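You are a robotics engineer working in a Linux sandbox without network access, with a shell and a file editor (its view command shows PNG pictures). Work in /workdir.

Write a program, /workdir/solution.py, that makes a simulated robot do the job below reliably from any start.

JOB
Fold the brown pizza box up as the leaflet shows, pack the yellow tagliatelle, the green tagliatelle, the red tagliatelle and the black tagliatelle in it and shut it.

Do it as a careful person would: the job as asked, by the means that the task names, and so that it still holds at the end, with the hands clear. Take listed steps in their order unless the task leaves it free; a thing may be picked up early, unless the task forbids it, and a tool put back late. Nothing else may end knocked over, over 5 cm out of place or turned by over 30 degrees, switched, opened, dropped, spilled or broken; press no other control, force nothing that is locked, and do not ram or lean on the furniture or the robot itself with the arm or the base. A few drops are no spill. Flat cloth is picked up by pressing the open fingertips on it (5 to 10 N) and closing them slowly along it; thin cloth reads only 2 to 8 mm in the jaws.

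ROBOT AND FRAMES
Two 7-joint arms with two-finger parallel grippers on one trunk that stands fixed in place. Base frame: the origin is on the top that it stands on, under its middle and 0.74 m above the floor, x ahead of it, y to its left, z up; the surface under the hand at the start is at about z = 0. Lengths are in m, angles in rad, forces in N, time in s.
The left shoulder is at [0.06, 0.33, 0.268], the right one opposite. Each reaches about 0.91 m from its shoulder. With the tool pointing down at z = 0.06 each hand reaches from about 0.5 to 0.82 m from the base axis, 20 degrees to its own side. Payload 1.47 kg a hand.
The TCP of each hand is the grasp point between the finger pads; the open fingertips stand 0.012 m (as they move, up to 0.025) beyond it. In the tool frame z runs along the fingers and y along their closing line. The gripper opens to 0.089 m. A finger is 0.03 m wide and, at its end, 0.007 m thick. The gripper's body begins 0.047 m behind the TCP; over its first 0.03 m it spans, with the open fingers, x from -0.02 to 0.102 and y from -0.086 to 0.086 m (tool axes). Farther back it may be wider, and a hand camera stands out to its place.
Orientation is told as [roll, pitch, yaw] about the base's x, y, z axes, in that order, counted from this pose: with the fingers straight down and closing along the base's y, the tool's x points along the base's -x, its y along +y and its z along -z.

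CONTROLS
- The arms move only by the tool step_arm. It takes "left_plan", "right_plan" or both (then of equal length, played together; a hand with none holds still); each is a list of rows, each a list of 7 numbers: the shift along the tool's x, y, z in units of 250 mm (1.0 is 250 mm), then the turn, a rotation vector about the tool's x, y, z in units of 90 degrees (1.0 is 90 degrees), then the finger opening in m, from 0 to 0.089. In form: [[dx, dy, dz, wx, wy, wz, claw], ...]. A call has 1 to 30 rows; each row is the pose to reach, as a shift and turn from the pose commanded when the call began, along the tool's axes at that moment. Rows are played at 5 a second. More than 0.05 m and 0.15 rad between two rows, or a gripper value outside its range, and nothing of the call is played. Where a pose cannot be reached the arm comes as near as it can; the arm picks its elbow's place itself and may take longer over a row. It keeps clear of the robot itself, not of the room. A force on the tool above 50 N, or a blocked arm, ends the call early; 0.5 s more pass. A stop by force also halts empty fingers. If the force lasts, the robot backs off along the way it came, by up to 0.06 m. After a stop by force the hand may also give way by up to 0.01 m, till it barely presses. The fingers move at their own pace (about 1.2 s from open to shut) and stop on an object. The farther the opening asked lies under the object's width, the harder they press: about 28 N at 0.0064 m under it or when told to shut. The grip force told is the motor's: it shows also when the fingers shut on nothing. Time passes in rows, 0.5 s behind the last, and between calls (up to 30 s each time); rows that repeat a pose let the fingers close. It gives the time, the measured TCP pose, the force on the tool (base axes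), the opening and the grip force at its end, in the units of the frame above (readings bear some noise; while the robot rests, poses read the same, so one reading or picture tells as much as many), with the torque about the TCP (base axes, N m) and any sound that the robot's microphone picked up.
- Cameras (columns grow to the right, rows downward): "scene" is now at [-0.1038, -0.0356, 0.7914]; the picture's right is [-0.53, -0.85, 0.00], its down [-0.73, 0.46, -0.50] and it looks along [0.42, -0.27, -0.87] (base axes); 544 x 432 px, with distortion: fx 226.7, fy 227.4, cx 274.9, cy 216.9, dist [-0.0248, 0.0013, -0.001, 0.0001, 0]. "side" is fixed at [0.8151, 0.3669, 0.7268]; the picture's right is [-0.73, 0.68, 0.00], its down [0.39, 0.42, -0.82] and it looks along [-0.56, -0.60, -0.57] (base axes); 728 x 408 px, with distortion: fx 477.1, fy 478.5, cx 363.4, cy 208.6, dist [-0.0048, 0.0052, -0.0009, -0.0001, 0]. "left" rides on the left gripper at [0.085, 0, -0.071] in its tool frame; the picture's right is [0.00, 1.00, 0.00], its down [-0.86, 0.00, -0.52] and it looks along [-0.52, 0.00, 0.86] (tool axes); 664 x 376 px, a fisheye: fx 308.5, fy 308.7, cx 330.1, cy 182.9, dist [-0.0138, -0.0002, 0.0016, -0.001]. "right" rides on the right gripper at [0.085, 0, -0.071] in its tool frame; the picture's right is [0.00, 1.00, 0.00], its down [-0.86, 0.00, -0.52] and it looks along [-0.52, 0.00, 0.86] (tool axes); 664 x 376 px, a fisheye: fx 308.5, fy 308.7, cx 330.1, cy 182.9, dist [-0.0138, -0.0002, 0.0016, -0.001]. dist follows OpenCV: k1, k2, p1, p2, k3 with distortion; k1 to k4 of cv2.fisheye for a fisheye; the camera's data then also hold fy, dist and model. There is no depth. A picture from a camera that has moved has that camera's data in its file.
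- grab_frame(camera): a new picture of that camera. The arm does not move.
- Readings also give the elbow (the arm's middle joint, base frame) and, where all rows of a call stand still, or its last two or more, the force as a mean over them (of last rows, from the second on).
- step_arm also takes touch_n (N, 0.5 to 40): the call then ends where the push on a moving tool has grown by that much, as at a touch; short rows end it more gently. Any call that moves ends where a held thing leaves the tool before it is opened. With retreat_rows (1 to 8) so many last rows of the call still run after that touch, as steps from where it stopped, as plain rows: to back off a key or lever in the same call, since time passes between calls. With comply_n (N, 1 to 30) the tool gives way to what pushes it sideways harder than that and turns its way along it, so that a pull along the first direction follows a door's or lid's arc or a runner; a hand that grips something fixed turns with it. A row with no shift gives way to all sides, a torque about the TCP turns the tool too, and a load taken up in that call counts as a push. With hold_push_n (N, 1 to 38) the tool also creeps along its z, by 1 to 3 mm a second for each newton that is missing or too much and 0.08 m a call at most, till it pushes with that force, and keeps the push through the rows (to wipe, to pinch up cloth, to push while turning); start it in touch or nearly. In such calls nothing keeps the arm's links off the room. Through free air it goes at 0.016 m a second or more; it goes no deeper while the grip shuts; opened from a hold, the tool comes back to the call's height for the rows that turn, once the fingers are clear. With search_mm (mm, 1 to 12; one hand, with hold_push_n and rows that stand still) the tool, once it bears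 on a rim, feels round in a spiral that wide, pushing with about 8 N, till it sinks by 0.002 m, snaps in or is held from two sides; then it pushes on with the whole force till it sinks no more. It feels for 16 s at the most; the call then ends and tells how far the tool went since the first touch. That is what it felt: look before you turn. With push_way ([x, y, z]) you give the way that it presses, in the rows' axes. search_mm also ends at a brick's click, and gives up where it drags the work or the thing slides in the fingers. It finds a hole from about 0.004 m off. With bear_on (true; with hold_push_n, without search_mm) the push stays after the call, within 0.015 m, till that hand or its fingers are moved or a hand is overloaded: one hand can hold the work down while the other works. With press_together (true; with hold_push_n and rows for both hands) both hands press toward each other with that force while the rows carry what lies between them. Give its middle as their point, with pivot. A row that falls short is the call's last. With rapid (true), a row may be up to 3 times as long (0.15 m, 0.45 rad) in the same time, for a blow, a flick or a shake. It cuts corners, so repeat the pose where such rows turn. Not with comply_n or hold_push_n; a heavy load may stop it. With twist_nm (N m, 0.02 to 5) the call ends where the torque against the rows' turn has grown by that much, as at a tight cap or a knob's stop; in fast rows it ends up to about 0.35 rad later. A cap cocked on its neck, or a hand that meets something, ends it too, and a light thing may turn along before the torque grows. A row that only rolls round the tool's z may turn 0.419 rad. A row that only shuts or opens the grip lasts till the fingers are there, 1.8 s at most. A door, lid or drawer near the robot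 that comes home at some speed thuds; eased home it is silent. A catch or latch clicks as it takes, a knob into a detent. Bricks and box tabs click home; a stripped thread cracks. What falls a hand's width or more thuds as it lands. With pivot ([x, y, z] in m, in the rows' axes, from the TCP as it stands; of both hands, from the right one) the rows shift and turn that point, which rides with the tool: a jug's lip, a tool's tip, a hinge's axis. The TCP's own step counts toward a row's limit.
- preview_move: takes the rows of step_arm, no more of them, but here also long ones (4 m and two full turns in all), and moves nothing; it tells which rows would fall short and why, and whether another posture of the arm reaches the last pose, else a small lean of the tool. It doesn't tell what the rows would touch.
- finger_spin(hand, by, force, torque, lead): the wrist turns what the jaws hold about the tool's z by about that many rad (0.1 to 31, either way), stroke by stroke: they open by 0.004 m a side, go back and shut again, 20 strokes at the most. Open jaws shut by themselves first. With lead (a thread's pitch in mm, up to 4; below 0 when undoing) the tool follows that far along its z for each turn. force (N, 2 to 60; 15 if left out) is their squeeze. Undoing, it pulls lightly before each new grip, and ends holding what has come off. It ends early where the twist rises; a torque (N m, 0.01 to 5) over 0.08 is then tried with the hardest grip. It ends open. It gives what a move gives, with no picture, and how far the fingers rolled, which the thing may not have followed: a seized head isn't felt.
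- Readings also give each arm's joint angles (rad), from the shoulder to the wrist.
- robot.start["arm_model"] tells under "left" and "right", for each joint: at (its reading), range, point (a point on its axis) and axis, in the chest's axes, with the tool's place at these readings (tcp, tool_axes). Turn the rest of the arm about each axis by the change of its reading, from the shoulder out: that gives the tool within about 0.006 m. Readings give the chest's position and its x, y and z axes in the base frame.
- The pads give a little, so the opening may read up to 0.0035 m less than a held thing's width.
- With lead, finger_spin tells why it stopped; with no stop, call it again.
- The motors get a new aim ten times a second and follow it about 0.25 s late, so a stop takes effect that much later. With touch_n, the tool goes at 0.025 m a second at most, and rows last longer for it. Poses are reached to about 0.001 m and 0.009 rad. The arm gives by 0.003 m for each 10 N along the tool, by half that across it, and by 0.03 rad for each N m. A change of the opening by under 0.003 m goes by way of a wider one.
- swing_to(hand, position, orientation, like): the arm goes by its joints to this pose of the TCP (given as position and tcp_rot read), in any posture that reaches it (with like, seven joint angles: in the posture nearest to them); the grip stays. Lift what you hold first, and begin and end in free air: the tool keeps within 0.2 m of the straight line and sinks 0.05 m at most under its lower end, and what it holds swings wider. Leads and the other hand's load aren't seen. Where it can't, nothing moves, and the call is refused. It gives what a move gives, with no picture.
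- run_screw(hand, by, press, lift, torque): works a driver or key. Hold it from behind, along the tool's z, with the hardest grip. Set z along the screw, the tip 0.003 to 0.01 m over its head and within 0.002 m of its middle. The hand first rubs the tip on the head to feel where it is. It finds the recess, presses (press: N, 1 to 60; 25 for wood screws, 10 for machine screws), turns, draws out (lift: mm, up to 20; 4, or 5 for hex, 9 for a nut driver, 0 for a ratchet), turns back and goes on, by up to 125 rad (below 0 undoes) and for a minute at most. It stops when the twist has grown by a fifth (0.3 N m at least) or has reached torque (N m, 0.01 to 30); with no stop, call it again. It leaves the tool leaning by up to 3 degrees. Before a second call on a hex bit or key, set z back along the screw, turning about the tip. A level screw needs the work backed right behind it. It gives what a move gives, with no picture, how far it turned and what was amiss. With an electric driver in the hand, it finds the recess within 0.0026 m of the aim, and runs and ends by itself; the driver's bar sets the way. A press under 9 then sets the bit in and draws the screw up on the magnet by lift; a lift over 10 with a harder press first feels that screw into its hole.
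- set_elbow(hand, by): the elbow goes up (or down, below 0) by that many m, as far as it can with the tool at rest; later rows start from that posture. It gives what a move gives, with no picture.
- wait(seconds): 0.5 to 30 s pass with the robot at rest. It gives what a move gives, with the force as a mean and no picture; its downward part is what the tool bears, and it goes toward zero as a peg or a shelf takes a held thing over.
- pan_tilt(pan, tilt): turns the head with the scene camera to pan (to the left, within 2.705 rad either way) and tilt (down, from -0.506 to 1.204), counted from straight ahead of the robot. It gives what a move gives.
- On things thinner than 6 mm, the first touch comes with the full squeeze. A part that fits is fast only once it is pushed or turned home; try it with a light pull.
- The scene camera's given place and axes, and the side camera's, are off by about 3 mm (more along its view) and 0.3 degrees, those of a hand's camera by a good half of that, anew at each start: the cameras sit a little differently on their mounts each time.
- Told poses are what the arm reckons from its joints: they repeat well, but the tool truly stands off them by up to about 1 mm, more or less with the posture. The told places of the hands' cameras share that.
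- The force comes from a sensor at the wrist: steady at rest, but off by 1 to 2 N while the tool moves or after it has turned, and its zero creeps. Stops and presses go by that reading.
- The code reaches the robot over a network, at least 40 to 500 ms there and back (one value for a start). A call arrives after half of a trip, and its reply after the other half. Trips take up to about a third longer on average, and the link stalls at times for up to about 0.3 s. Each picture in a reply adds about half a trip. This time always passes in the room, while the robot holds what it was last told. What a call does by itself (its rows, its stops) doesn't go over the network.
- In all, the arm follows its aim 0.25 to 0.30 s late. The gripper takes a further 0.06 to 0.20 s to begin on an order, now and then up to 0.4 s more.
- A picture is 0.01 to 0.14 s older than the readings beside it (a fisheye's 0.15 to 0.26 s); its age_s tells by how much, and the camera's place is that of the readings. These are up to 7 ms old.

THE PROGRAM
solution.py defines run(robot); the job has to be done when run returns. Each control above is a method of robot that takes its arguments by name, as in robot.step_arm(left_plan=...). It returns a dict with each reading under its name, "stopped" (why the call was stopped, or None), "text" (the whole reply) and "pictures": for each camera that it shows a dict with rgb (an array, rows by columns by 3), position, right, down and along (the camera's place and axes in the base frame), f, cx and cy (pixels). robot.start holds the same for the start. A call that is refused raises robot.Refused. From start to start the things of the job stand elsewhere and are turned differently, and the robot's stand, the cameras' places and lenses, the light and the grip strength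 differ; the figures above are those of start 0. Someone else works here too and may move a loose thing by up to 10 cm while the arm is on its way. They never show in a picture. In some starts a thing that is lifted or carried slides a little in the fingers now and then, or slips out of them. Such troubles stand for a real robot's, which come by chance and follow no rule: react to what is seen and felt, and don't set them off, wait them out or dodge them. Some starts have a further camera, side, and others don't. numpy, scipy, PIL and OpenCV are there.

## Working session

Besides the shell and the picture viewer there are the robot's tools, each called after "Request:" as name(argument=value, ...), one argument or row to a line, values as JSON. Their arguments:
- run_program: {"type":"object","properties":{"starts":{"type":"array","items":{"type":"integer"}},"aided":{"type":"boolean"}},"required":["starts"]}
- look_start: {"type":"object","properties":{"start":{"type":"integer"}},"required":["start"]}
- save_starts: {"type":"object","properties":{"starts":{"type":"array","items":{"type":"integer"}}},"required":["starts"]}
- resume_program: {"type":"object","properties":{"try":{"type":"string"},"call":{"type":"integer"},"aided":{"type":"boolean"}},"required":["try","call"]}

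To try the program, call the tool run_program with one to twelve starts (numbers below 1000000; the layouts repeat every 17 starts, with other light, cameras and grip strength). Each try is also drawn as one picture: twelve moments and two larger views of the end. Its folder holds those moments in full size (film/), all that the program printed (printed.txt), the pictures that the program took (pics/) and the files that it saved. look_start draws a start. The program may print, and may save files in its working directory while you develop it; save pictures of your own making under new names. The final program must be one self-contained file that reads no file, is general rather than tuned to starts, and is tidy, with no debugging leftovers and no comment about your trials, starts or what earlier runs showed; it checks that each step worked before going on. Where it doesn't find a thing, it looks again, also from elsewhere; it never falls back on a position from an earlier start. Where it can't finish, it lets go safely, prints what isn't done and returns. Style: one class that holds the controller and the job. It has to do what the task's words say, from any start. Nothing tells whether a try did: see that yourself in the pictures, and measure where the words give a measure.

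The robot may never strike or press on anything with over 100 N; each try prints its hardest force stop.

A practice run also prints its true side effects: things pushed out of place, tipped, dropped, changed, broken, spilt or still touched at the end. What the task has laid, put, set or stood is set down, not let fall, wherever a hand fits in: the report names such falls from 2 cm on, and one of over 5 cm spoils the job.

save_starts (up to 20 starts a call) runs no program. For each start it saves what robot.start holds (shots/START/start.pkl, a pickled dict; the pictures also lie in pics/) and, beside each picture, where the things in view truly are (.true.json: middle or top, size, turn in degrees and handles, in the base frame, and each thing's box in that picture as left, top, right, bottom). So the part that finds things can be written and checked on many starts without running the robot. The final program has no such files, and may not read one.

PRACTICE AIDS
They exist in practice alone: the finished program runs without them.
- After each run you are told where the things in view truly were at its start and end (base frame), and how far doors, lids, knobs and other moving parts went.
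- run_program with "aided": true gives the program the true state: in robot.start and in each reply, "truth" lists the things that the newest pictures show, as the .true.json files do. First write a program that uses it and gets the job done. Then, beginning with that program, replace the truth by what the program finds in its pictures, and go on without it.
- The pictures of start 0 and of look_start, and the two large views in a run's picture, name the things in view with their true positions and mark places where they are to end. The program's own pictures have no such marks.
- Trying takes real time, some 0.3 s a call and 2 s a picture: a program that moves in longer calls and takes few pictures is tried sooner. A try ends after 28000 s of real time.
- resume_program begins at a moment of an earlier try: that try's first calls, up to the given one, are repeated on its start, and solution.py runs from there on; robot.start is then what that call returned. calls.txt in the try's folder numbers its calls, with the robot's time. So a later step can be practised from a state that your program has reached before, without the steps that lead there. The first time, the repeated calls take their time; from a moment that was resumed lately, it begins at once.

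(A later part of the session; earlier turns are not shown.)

```bash
cd /workdir && cat src/e_act.py
```

```text
    # ---- holding the box down ----

    def hold_strokes(self, points, away_from, folds, height=CARD, leans=(0.0, 0.3), sides=(0.0,)):
        """Ways to press the shut fingertips on one of the points."""
        touches = []
        for point in points:
            point = np.array([*point, height])
            away = unit((point - away_from) * [1, 1, 0])
            for lean, side, yaw in itertools.product(leans, sides, np.arange(6) * np.pi / 3):
                rot = turn(np.cross(Z, away), lean) @ turn(away, side) @ upright(turn(Z, yaw) @ away)
                touches.append(tip_pose(point + Z * (np.abs(rot[2, :2]) @ [0.013, 0.006]), rot, 0.0))
        balls = hand_balls(*(np.array(column) for column in zip(*touches)))
        clear = box_gap(HOME, folds, balls[:, 2:], HAND_RADII[2:]) > 0.003
        return [[raised(touch, 0.085), touch] for touch, good in zip(touches, clear) if good]

    def press(self, hand, hold, push):
        """Presses on the box with the given push (box frame)."""
        touch, wanted = placed(self.place, hold[1]), -turn(Z, self.place[2]) @ push
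        self.move(hand, [raised(touch, 0.008)])
        landing = self.tip(hand)
        self.move(hand, [raised(touch, push[2] / 7000)], step=0.007)
        for _ in range(5):
            error = self.force(hand) - wanted
            if np.linalg.norm(error) < max(0.13 * np.linalg.norm(wanted), 3):
                break
            self.shift(hand, np.clip(error / 3000, -0.005, 0.005))
        self.trace("press", hand, self.force(hand), 1000 * (self.tip(hand) - landing))
        if self.force(hand)[2] < wanted[2] / 2:
            raise Hitch("the holding hand found nothing to press on")
        slip = (self.tip(hand) - landing) * [1, 1, 0]
        self.place = self.place + slip * max(0, 1 - 0.001 / max(np.linalg.norm(slip), 1e-6))

    def ease(self, hand):
        """Takes back the push of a holding hand, without rubbing it over the card."""
        rest = self.pose(hand)
        self.move(hand, [raised((rest[0], *self.aim[hand][1:]), -0.002)])

    def let_go(self, hand):
        self.ease(hand)
        self.move(hand, [raised(self.aim[hand], 0.006), raised(self.aim[hand], 0.088)])

    # ---- the steps' tasks ----

    def task(self, name, folds):
        """The choices for one step, on a box that is folded as given. Another try favours other choices."""
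        if name in NEST_SPOTS:
            return self.pack_task(name, folds)
        kind = {"inner wall": self.roll_task, "back wall": self.lift_task, "lid": self.shut_task}
        strokes, holds, push, handicap = kind.get(name, self.ear_task if "ear" in name else self.flap_task)(name, folds)
        rng, spread = np.random.default_rng(self.tries[name]), 1.5 * (self.tries[name] > 0)
        handicap = handicap + np.add.outer(rng.uniform(0, spread, len(strokes)), rng.uniform(0, spread, len(holds)))
        passed = SWEEPS.get(name, RESTS[name])
        stages = [{**folds, **{key: share * angle for key, angle in passed.items()}} for share in (0.25, 0.5, 0.75, 1)]
        sweep = np.vstack([subdivided(outline, 0.05) for stage in stages for outline in outlines(HOME, stage).values()])
        sweep = sweep[sweep[:, 2] > 0.02]
        return Task(strokes, holds, push, sweep[np.unique((sweep / 0.035).round(), axis=0, return_index=True)[1]], handicap)

    def do_step(self, name, task, plans):
        """Presses the box down with one hand and does the step with the other; tells whether it came to that."""
        for plan in plans[:4]:
            if self.arrange(plan.goals, {plan.hand: task.strokes[plan.stroke][0][2], OTHER[plan.hand]: 0.0}):
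                break
        else:
            raise Hitch("the arms found no way to the box")
        self.trace("STEP", name, round(plan.cost, 2), plan.hand, plan.stroke, task.holds[plan.hold][1][0])
        if not self.stayed(name):
            return False
        self.press(OTHER[plan.hand], task.holds[plan.hold], task.push)
        self.touched = set(RESTS[name]) | ({PANELS[name][0]} if "ear" in name else set())
        self.bent |= self.touched
        self.tries[name] += 1
        kind = {"inner wall": self.roll_front, "back wall": self.raise_lid, "lid": self.shut_lid}
        kind.get(name, self.fold_ear if "ear" in name else self.fold_flap)(name, plan, task)
        self.folds.update(RESTS[name])
        return True

    def play(self, hand, poses, **options):
        """Plays poses that are given in the box frame."""
        self.move(hand, [placed(self.place, pose) for pose in poses], **options)

    # ---- sides, wings and the lid's flap ----

    def edge_stroke(self, crease, out, face, path):
        """A hand's poses for a path (outward from a crease, up) of the lower edge of one of its faces."""
        kind, sign, tilt = face
        if kind == "pad":
            rot, gap, offset = turn(np.cross(out, Z), -0.04) @ upright(sign * out), WIDE, [0, sign * WIDE / 2, 0]
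        else:
            rot, gap = turn(np.cross(out, Z), 0.015) @ upright(sign * np.cross(Z, out)), 0.0
            offset = [sign * 0.015, 0, 0]
        rot, corner = turn(out, tilt) @ rot, (0.015 if kind == "pad" else 0.007) * abs(np.sin(tilt))
        return [tip_pose(crease + u * out + (z + corner) * Z - rot @ offset, rot, gap) for u, z in path]

    def push_path(self, name):
        """A flap's length, and the path of a finger's edge that pushes it over once it is a little raised."""
        _, crease, out, outline = PANELS[name]
        length = ((outline - crease) @ out).max()
        path = [(length * np.cos(t) + CARD / 2 * np.sin(t), max(0.003, length * np.sin(t) - 0.017 + 0.004 * t))
                for t in np.radians(np.linspace(25, 80, 5))]
        grip = length - 0.012
        for t in np.radians(np.linspace(92, BENDS[name.split()[-1]][0], 5)):
            path.append((grip * np.cos(t) + CARD / 2 * np.sin(t), CARD / 2 + grip * np.sin(t) - CARD / 2 * np.cos(t)))
        return length, path

    def flap_options(self, name):
        """Where along a flap, and with which face, a hand may push it."""
        _, crease, out, _ = PANELS[name]
        offsets = (-0.03, 0, 0.03) if "wing" in name else (-0.05, -0.025, 0, 0.025, 0.05)
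        return [(crease * [1, 1, 0] + offset * np.cross(Z, out), out, face) for offset in offsets
                for face in itertools.product(("pad", "rim"), (1, -1), FLAP_TILTS)]

    def flap_task(self, name, folds):
        _, crease, out, _ = PANELS[name]
        (length, path), options, along = self.push_path(name), self.flap_options(name), np.cross(Z, out)
        sketch = [(length + 0.008, 0.09), (length + 0.008, 0), path[2], path[5], path[7], path[-1], (path[-1][0], 0.09)]
        if name == "lid flap":
            depths = (0.16,)
        else:
            side, part = name.split(" ", 1)
            depths = (0.14, 0.2) if part == "side" and folds[OTHER[side] + " side"] < 10 else (0.11, 0.14)
        holds = self.hold_strokes([(crease - depth * out + offset * along)[:2] for depth in depths
                                   for offset in (-0.06, -0.03, 0, 0.03, 0.06)], crease, folds, sides=(0, -0.3, 0.3))
        tips = np.array([p + rot[:, 2] * fingertip(0) for _, (p, rot, _) in holds])
        slant = np.array([abs(rot[:, 2] @ along) for _, (_, rot, _) in holds])
        handicap = [(((tips - point) @ along) / 0.06) ** 2 + slant + 2.5 * abs(face[2]) for point, _, face in options]
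        return [self.edge_stroke(*option, sketch) for option in options], holds, 7 * out - HOLD_FORCE * Z, np.array(handicap)

    def lies_flat(self, name):
        return sum(self.folds[part] for part in RESTS[name]) < 18

    def pry(self, name, hand, option, length):
        """Feels for a flat flap's edge, pushes hard against it and carries it up by friction."""
        def follow_edge(points, **options):
            self.play(hand, self.edge_stroke(*option, points), **options)

        way, preload = turn(Z, self.place[2]) @ option[1], min(14 + 3 * self.tries[name], 23)
        follow_edge([(length + 0.011, z) for z in (0.012, 0.005, 0.002, 0.001, 0.0002, -0.0005, -0.0012)])
        floor = (self.pose(hand)[0] - self.edge_stroke(*option, [(length, 0)])[0][0])[2]
        low, reach = floor - 0.0008, length - 0.004
        self.trace("floor", round(floor, 4), self.force(hand))
        follow_edge([(length + 0.001, low), (reach, low)], step=0.006)
        for _ in range(4):
            short = preload - self.force(hand) @ way
            if short < 5:
                break
            reach -= min(0.005, short / 2800)
            follow_edge([(reach, low)])
        give = (self.pose(hand)[0] - self.aim[hand][0]) @ way
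        shift = reach + give - length
        radius = length - give - max(0, preload - self.force(hand) @ way) / 2800
        self.trace("pry floor %.1f shift %.1f force %.0f" % (floor * 1000, shift * 1000, self.force(hand) @ way))
        if self.force(hand) @ way < 5:
            raise Hitch("the finger missed the card's edge")
        self.place = self.place + shift * way
        follow_edge([(radius * np.cos(t), floor + CARD / 2 * (1 - np.cos(t)) + radius * np.sin(t))
                     for t in np.radians([3, 8, 15, 24, 34, 45, 55])])

    def fold_flap(self, name, plan, _):
        hand, (length, path), (crease, out, face) = plan.hand, self.push_path(name), self.flap_options(name)[plan.stroke]
        approach = [(length + 0.008, 0.012), (length + 0.004, 0.004)]
        if self.lies_flat(name):
            self.pry(name, hand, (crease, out, face), length)
            approach = [(length + 0.006) * np.array([np.cos(t), np.sin(t)]) for t in np.radians([55, 40, 25])] + approach
        self.play(hand, self.edge_stroke(crease, out, face, approach))
        self.play(hand, self.edge_stroke(crease, out, face, path))
        self.wait(DWELL)
        self.peek("bent", hand)
        self.play(hand, self.edge_stroke(crease, out, face, [(path[-1][0] + 0.012, 0.06), (path[-1][0] + 0.02, 0.09)]))
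        self.let_go(OTHER[hand])
        for ear in PANELS:
            if PANELS[ear][0] == name:
                self.folds[ear] = EAR_SPLAY[1]
                self.bent.add(ear)

    # ---- ears ----

    def ear_stroke(self, name, folds, yaw, lean):
        """A sweep that turns an ear inward about its upright crease, for a shut hand that leans over the box."""
        side, crease, out, _ = PANELS[name]
        rot, shift = panel_frames(HOME, folds)[side]
        up, inward = rot @ PANELS[side][2], rot @ Z
        foot = rot @ (PANELS[side][1] + crease * Y) + shift + 0.016 * up
        tool = turn(np.cross(up, inward), lean) @ turn(up, yaw) @ np.column_stack([np.cross(out, -up), out, -up])
        poses = []
        start = -100 if self.tries[name] else EAR_SPLAY[-1]
        for t, clear in zip(np.radians(np.linspace(start, BENDS["ear"][0], 10)), [0.008] + [0] * 9):
            along, normal = out * np.cos(t) + inward * np.sin(t), inward * np.cos(t) - out * np.sin(t)
            corner = tool[:, :2] @ (np.tanh(6 * normal @ tool[:, :2]) * [0.015, 0.011])
            clear += 0.037 * lean * max(np.cos(t), 0)
            poses.append(tip_pose(foot + 0.038 * along - (CARD / 2 + clear) * normal - corner, tool, 0.0))
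        last = poses[-1][0] - 0.012 * normal
        return [(poses[0][0] + 0.07 * up, tool, 0.0), *poses, (last + 0.012 * up, tool, 0.0), (last + 0.07 * up, tool, 0.0)]

    def nudge_stroke(self, name, tool):
        """A shut hand's push that sets the side wall upright next to one of its ears."""
        side, crease, _, _ = PANELS[name]
        out = PANELS[side][2]
        rot = upright(unit(tool[:, 1] * [1, 1, 0]))
        corner = np.abs(out @ rot[:, :2]) @ [0.015, 0.007]
        wall = PANELS[side][1] * X + 0.6 * crease * Y + (corner + CARD / 2) * out
        return [tip_pose(wall + u * out + z * Z, rot, 0.0)
                for u, z in [(0.024, 0.08), (0.024, 0.038), (-0.001, 0.038), (0.012, 0.042), (0.012, 0.09)]]

    def ear_task(self, name, folds):
        side, crease, _, _ = PANELS[name]
        options = list(itertools.product(np.arange(8) * np.pi / 4, (0, 0.35)))
        strokes = [self.ear_stroke(name, folds, *option) for option in options]
        if any(folds[ear] > 45 for ear, panel in PANELS.items() if panel[0] == side and ear != name):
            strokes = [stroke + self.nudge_stroke(name, stroke[0][1]) for stroke in strokes]
        points = [(x, y) for x in (-0.055, 0, 0.055) for y in (-0.06, 0, 0.06) if np.hypot(x - crease[0], y - crease[1]) > 0.15]
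        return strokes, self.hold_strokes(points, crease, folds, leans=(0, 0.35)), -15 * Z, np.array(options)[:, 1:]

    def fold_ear(self, name, plan, task):
        hand, stroke = plan.hand, task.strokes[plan.stroke]
        self.play(hand, stroke[1:11], step=0.025)
        self.peek("bent", hand)
        self.play(hand, stroke[11:], step=0.025)
        self.let_go(OTHER[hand])

    # ---- the front wall ----

    def roll_stroke(self, sign, tilt, path):
        """A hand's poses for a path of its inner fingertip: outward from the front crease, up, lean, opening (mm)."""
        poses = []
        for u, z, lean, gap in path:
            rot = turn(X, np.radians(lean)) @ upright(sign * Y) @ turn(Y, tilt)
            corner = 0.015 * np.sign(tilt) * rot[:, 0] * [0, 1, 1]
            poses.append(tip_pose(corner + [0, -0.0965 - u / 1000, z / 1000], rot, gap / 1000, sign))
        return poses

    def roll_paths(self, sign, tilt):
        """The poses that curl the front over, straddle it, tuck the inner wall in and lean the palm on the wall's top.

        The front wall leans out a little till the inner wall has pushed the ears down, as they would wedge it otherwise.
        """
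        curl = [(122, 25, 0, 0), (118, 4, 0, 0), (106, 16, 0, 0), (98, 42, 0, 0), (80, 63, 0, 0), (54, 79, 0, 0),
                (26, 83, 0, 0), (4, 78, 0, 0), (-9, 71, 0, 0)]
        catch = [(-8, 70, 0, 20), (-7, 70, 0, 40), *[(-6, 69.5, 2, 56)] * 3, (-5, 68.5, 14, 56), (-4, 68, 35, 56)]
        tuck = [(-17.4, 62.2, 33, 30), (-20.9, 52.2, 26, 30), (-23.8, 41, 19, 30), (-25.8, 32, 13, 30), (-21, 26, 9, 24),
                (-16.9, 23.4, 6, 18.5), (-8, 22, 0, 9), (-3.3, 22, 0, 0)]
        rot = upright(sign * Y)
        lean = [tip_pose([0, -0.0932, z] + rot[:, 0] * x, rot @ turn(Y, max(tilt, np.radians(angle))), 0.012)
                for x, z, angle in [(0.01, 0.028, 20), (0.03, 0.03, 45), (0.03, 0.022, 45)]]
        curl, catch, tuck = (self.roll_stroke(sign, tilt, path) for path in (curl, catch, tuck))
        return curl, [*catch, (*catch[-1][:2], tuck[0][2])], tuck, lean

    def roll_task(self, name, folds):
        strokes, hover = [], 0.14 if self.tries[name] else 0.09
        for sign, tilt in ROLL_GRIPS:
            curl, catch, tuck, lean = self.roll_paths(sign, tilt)
            start = self.edge_stroke(FRONT_EDGE, -Y, ("pad", -sign, 0), [(FRONT_FLAP + 0.008, z) for z in (hover, 0)])
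            strokes.append([*start, curl[5], catch[-1], tuck[-1], lean[0], lean[-1], raised(lean[-1], 0.08)])
< truncated lines 254-260 >
        if self.lies_flat(name):
            self.pry(name, hand, option, FRONT_FLAP)
            around = [(FRONT_FLAP + 0.008) * np.array([np.cos(t), np.sin(t)]) for t in np.radians([55, 40])]
            self.play(hand, self.edge_stroke(*option, around + [(FRONT_FLAP + 0.02, 0.04)]))
            self.play(hand, self.roll_stroke(sign, tilt, [(70, 65, 0, 89), (100, 65, 0, 0), (122, 65, 0, 0)]))
        else:
            self.play(hand, self.roll_stroke(sign, tilt, [(122, 125, 0, 0)]))
        if self.folds["front wall"] > 5 or self.folds["inner wall"] > 60:
            lift = [(122, 25, 0, 0), (100, 3, 0, 0), (55, 3, 0, 0), (42, 14, 0, 0), (25, 30, 0, 0), (11, 38, 0, 0), (90, 45, 0, 0)]
            self.play(hand, self.roll_stroke(sign, tilt, lift), step=0.012)
            curl = curl[4:]
        for path in (curl, catch):
            self.play(hand, path, step=0.015, turn_step=0.1)
            self.peek("roll", hand)
        self.heard = ""
        self.play(hand, tuck + tuck[-1:] * 2, step=0.005, turn_step=0.04)
        self.peek("roll", hand)
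        if not 0.002 < self.now[hand + "_opening"] < 0.028:
            raise Hitch("the fingers did not close on the double wall")
        self.ease(OTHER[hand])
        self.play(hand, lean, step=0.008, turn_step=0.1)
        clicked = any(self.push_home(hand) for _ in range(3))
        self.grip(hand, 0.03)
        self.shift(hand, 0.085 * Z)
        self.let_go(OTHER[hand])
        if clicked:
            self.touched = set()

    def push_home(self, hand):
        """Pinches the double wall and bears down on it, giving way sideways; tells whether its tabs clicked."""
        self.grip(hand, 0.0)
        self.grip(hand, 0.007)
        self.trace("pinch", self.now[hand + "_opening"], self.force(hand))
        for _ in range(14):
            if "click" in self.heard:
                break
            force = self.force(hand)
            self.shift(hand, np.clip(force * [1, 1, 0] / 6000, -0.002, 0.002) - min(0.003, (44 - force[2]) / 3500) * Z)
        self.peek("click" if "click" in self.heard else "NO CLICK", hand)
        self.shift(hand, 0.012 * Z, step=0.006)
        return "click" in self.heard

    # ---- the lid ----

    def lift_task(self, name, folds):
        """A hand pinches a wing and turns the back wall up by it while the lid lags behind, then straightens the lid."""
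        flat, strokes, handicap = {**folds, "back wall": 0, "lid": 0}, [], []
        states = [*np.linspace((folds["back wall"], folds["lid"]), (88, LID_LAG), 11), (70, -20), (52, -1), (36, 16)]
        frames = [panel_frames(HOME, {**folds, "back wall": wall, "lid": lid})["lid"] for wall, lid in states]
        for side, along, lean, tilt, sign in itertools.product(HANDS, (-0.045, 0.01), (0.2, 0.45, 0.7), (0.03, 0.22), (1, -1)):
            _, crease, out, _ = PANELS[side + " lid wing"]
            wing = turn(np.cross(out, Z), np.radians(RESTS[side + " lid wing"][side + " lid wing"]) + tilt)
            tool = turn(wing @ Z, lean * out[0]) @ np.column_stack([np.cross(sign * wing @ Z, -wing @ out), sign * wing @ Z, -wing @ out])
            p = tip_pose(crease + along * Y + (0.01 + 0.015 * np.sin(lean)) * wing @ out, tool, 0.0)[0]
            if box_gap(HOME, flat, hand_balls(p, tool, 0.04)[6:], HAND_RADII[6:]) > 0.003:
                arc = [(rot @ p + shift, rot @ tool, 0.0) for rot, shift in frames]
                first, last = (*arc[0][:2], 0.04), (*arc[-1][:2], 0.04)
                strokes.append([raised(first, 0.07), first, *arc, raised(last, 0.05)])
                handicap.append([2 * abs(tilt) + 0.3 * (along > 0)])
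        holds = [self.tuck_paths(*grip)[0] for grip in TUCK_GRIPS]
        if not self.packed():
            holds += self.hold_strokes(itertools.product((-0.04, 0, 0.04), (-0.035, 0.01)), 0.3 * Y,
                                       {**folds, **SWEEPS[name]}, CARD, (0.1, 0.4), (0, -0.4, 0.4))
        return strokes, holds, -25 * Z, np.array(handicap)

    def raise_lid(self, name, plan, task):
        hand, stroke = plan.hand, task.strokes[plan.stroke]
        self.play(hand, stroke[1:2])
        self.grip(hand, 0.0)
        if self.now[hand + "_opening"] < 0.0008:
            raise Hitch("the fingers missed the lid")
        self.play(hand, stroke[3:-4], step=0.025)
        self.wait(DWELL)
        self.peek("lifted", "scene")
        self.play(hand, stroke[-4:-1], step=0.015)
        self.peek("straight", "scene")
        self.grip(hand, 0.04)
        self.play(hand, stroke[-1:])
        self.let_go(OTHER[hand])

    def lid_point(self, rise, along):
        """The point on the lid's outside, so far from its hinge, when it stands by rise (degrees) over the box."""
        return PANELS["back wall"][1] + 0.0532 * Z + turn(X, np.radians(180 - rise)) @ [0, along, -CARD / 2]

    def sweep_axes(self):
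        """Ways to hold a shut hand, leaning back so far that only its fingertips meet the upright lid."""
        found = []
        for yaw, side in itertools.product(np.radians(np.arange(-120, 121, 30)), (-0.5, -0.25, 0, 0.25, 0.5)):
            rots = turn(X, -np.arange(0.35, 0.76, 0.05)) @ turn(Y, side) @ upright(turn(Z, yaw) @ X)
            found += [rot for rot in rots if (hand_balls(*touching(HOME, Y, rot))[4:, 1] - HAND_RADII[4:]).min() > 0.004][:1]
        return found

    def sweep_paths(self, rot):
        """A shut hand's poses that stand the lid up from behind, push it over the box, and then back the box up.

        The fingers slide toward the hinge only while the lid is upright, as that would buckle it otherwise.
        """
        stand = []
        for t, clear in zip(np.radians([9, 11, 22, 32, 45, 60, 75]), (0.025, 0, 0, 0, 0, 0, 0)):
            corner = PANELS["back wall"][1] + turn(X, t) @ [0, 0.2365, -CARD / 2]
            stand.append(touching(corner + clear * Y + (0.028 - 0.006 * t) * rot[:, 2], Y, rot))
        stand += [touching(np.array([0, 0.1, z]), Y, rot) for z in (0.215, 0.095)]
        push = [touching(self.lid_point(rise, along), turn(X, np.radians(90 - rise)) @ Y, rot)
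                for rise, along in ((75, 0.044), (62, 0.047), (52, 0.049), (43, 0.051), (32, 0.051))]
        stop = [touching(np.array([0, y, z]), Y, rot) for y, z in ((0.075, 0.11), (0.125, 0.085), (0.12, 0.036), (0.0985, 0.036))]
        return [(stand[0][0] + 0.1 * Z - 0.045 * rot[:, 2], rot, 0.0), *stand], push, stop

    def tuck_paths(self, sign, tilt, crosswise):
        """A hand's poses that hold the front wall down, go over to the lid, and there tuck the flap in with the free finger."""
        def axes(lean):
            return turn(X, lean) @ upright(sign * Y) @ turn(Y, tilt)

        rot = turn(X, 0.45) @ turn(Y, -sign * tilt) @ upright(-X) if crosswise else axes(0.56)
        touch, tuck = touching(np.array([0, -0.094, WALL_HEIGHT]), Z, rot), []
        away = [raised(touch, 0.006), tip_pose([0, -0.125, 0.105], rot, 0.0), tip_pose([0, -0.135, 0.185], axes(0.25), 0.0)]
        for rise, along, lean, gap in [(35, 0.166, 9, WIDE), (26, 0.166, 12, WIDE), (17, 0.167, 14, WIDE),
                                       (17, 0.167, 14, 0.052), (17, 0.15, 14, 0.052), (17, 0.13, 14, 0.052),
                                       (13, 0.131, 17, 0.052), (10.5, 0.134, 19, 0.052), (10, 0.145, 10, 0.07),
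                                       (8, 0.16, 5, WIDE), (-1.5, 0.16, 5, WIDE)]:
            rot = axes(np.radians(lean))
            tuck.append(tip_pose(self.lid_point(rise, along) + 0.015 * np.sign(tilt) * rot[:, 0], rot, gap, sign))
        return [raised(touch, 0.085), touch], [*away, raised(tuck[0], 0.04)], tuck

    def shut_task(self, name, folds):
        strokes = [[*stand[:2], stand[5], *stand[7:], push[-1], stop[-1]] for stand, push, stop in map(self.sweep_paths, self.sweep_axes())]
        holds = [[*hold, *over[1:], tuck[2], tuck[5], tuck[-1]]
                 for hold, over, tuck in (self.tuck_paths(*grip) for grip in TUCK_GRIPS)]
        handicap = np.add.outer([abs(stroke[0][1][0, 2]) for stroke in strokes], [abs(tilt) for _, tilt, _ in TUCK_GRIPS])
        return strokes, holds, -28 * Z, 0.6 * handicap

    def shut_lid(self, name, plan, task):
        rear, front = plan.hand, OTHER[plan.hand]
        stand, push, stop = self.sweep_paths(task.strokes[plan.stroke][0][1])
        _, over, tuck = self.tuck_paths(*TUCK_GRIPS[plan.hold])
        self.play(rear, stand[1:], step=0.02)
        self.peek("stood", "scene")
        self.play(rear, push[:-1], step=0.01)
        self.wait(DWELL / 2)
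        self.peek("swept", "scene")
        self.ease(front)
        self.play(front, over[:-1])
        self.peek("free", "scene")
        self.play(rear, push[-1:], step=0.01)
        self.peek("low", "scene")
        self.play(front, over[-1:] + tuck[:2], step=0.02)
        self.play(rear, stop[:2])
        self.play(front, tuck[2:3], step=0.02)
        self.play(rear, stop[2:], step=0.02)
        self.peek("stop", "scene")
        self.play(front, tuck[3:6], step=0.008)
        self.peek("tucked", front)
        self.play(front, tuck[6:], step=0.008)
        self.peek("home", front)
        self.shift(front, 0.08 * Z)
        self.play(rear, [stop[2], raised(stop[2], 0.08)])

    # ---- the nests ----

    def packed(self):
        return [colour for colour in NEST_SPOTS if colour in self.done]

    def nest_grasps(self, foot, tilt, gap):
        """Ways down to a nest that stands at the foot point, for a hand that leans by tilt."""
        strokes = []
        for yaw in np.arange(12) * np.pi / 6:
            rot = upright(turn(Z, yaw) @ X) @ turn(Y, tilt)
            p = tip_pose(foot + (0.005 + 0.015 * abs(np.sin(tilt))) * Z + rot[:, 2] * [1, 1, 0] * 0.004, rot, 0.055)[0]
            strokes.append([(p + 0.1 * Z, rot, gap), (p, rot, gap)])
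        return strokes

    def put_choices(self, colour, tilt):
        """The strokes that set a nest down on its spot in the box, and the handicap of each."""
        strokes = self.nest_grasps(standing(np.array([*NEST_SPOTS[colour], CARD]), self.place), tilt, NEST_GRIP)
        balls = np.array([hand_balls(*down[:2], 0.066) for _, down in strokes])
        return strokes, self.tightness(colour, balls, 0.012)

    def tightness(self, colour, balls, allowance=0.0):
        """The cost of each hand's balls being near the box's walls, the other nests or other things on the table."""
        gap = box_gap(self.place, self.folds, balls[:, 2:], HAND_RADII[2:])
        others = [(foot, NEST_RADIUS - allowance) for other, foot in self.nests.items() if other != colour]
        for foot, radius in others + [(point, CELL) for point in self.odds]:
            gap = np.minimum(gap, (np.linalg.norm(balls - foot - 0.014 * Z, axis=-1) - HAND_RADII).min(1) - radius)
        return 80 * np.maximum(0.008 - gap, 0)

    def pick_plans(self, colour):
        """For each hand and tilt that gets at a nest, the best plans to take it."""
        plans = {}
        for tilt in NEST_TILTS:
            strokes = self.nest_grasps(self.nests[colour], tilt, 0.078)
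            handicap = self.tightness(colour, np.array([hand_balls(*down) for _, down in strokes])) + 0.5 * abs(tilt)
            plans.update({(hand, tilt): self.solo_plans(strokes, (hand,), handicap)[:2] for hand in HANDS})
        if not any(plans.values()):
            raise Hitch("no hand gets at it")
        return {grasp: found for grasp, found in plans.items() if found}

    def pack_task(self, colour, _):
        """The strokes that set a nest down in the box, for the hand that takes it up best."""
        costs = {grasp: plans[0].cost for grasp, plans in self.pick_plans(colour).items()}
        good = [grasp for grasp, cost in costs.items() if cost < min(costs.values()) + 1]
        strokes = [stroke for tilt in {tilt for _, tilt in good}
                   for stroke in self.nest_grasps(np.array([*NEST_SPOTS[colour], CARD]), tilt, NEST_GRIP)]
        balls = standing(np.array([hand_balls(*down[:2], 0.066) for _, down in strokes]), self.place)
        handicap = self.tightness(colour, balls, 0.012)[:, None]
        return Task(strokes, [], None, None, handicap - handicap.min(), tuple({hand for hand, _ in good}))

    def pick(self, colour):
        """Takes a nest up; gives the hand that holds it and that hand's tilt."""
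        plans = []
        for (hand, tilt), picks in self.pick_plans(colour).items():
            puts, handicap = self.put_choices(colour, tilt)
            plans += [(plan.cost + put.cost, tilt, plan) for put in self.solo_plans(puts, (hand,), handicap)[:1] for plan in picks]
        for cost, tilt, plan in sorted(plans, key=lambda entry: entry[0])[:5]:
            if self.arrange(plan.goals, {plan.hand: 0.078}):
                break
        else:
            raise Hitch("no hand gets at it")
        self.trace("pick", colour, round(cost, 2), plan.hand, tilt)
        hand, planned = plan.hand, self.nests[colour]
        if not self.find_nest(colour, self.views(hand)) or np.linalg.norm(self.nests[colour] - planned) > 0.025:
            raise Hitch("it is not where it was")
        over, down = self.nest_grasps(self.nests[colour], tilt, 0.078)[plan.stroke]
        self.move(hand, [over, raised(down, 0.04)], step=0.03)
        if not self.try_move(hand, [down], step=0.01, touch_n=6):
            if self.pose(hand)[0][2] > down[0][2] + BOARD:
                raise Hitch("a finger came down on something")
            self.shift(hand, 0.005 * Z)
        self.grip(hand, NEST_GRIP)
        self.trace("grasp", self.now[hand + "_opening"], self.now[hand + "_grasp_force"], self.force(hand))
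        self.shift(hand, 0.1 * Z, step=0.025)
        return hand, tilt

    def holds_nest(self, hand):
        return self.now[hand + "_grasp_force"] > 2 and self.now[hand + "_opening"] > NEST_GRIP + 0.001

    def put(self, colour, hand, tilt):
        for _ in range(3):
            strokes, handicap = self.put_choices(colour, tilt)
            plan = next((plan for plan in self.solo_plans(strokes, (hand,), handicap)[:4]
                         if self.holds_nest(hand) and self.arrange(plan.goals, {})), None)
            if not self.holds_nest(hand):
                raise Hitch("it slipped out of the fingers")
            if plan is not None and self.stayed("put"):
                break
        else:
            raise Hitch("the arm found no way to the box")
        over, down = self.put_choices(colour, tilt)[0][plan.stroke]
        self.move(hand, [over, raised(down, 0.03)], step=0.03)
        self.try_move(hand, [raised(down, -0.002)], step=0.01, touch_n=4)
        self.trace("put", round(plan.cost, 2), "over %.1f" % (1000 * (self.pose(hand)[0] - down[0])[2]), self.force(hand), self.now[hand + "_opening"])
        held = self.holds_nest(hand)
        self.nests[colour] = self.tip(hand) * [1, 1, 0] + CARD * Z
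        self.grip(hand, 0.064)
        self.shift(hand, 0.1 * Z)
        if not held:
            raise Hitch("it slipped out of the fingers")
```

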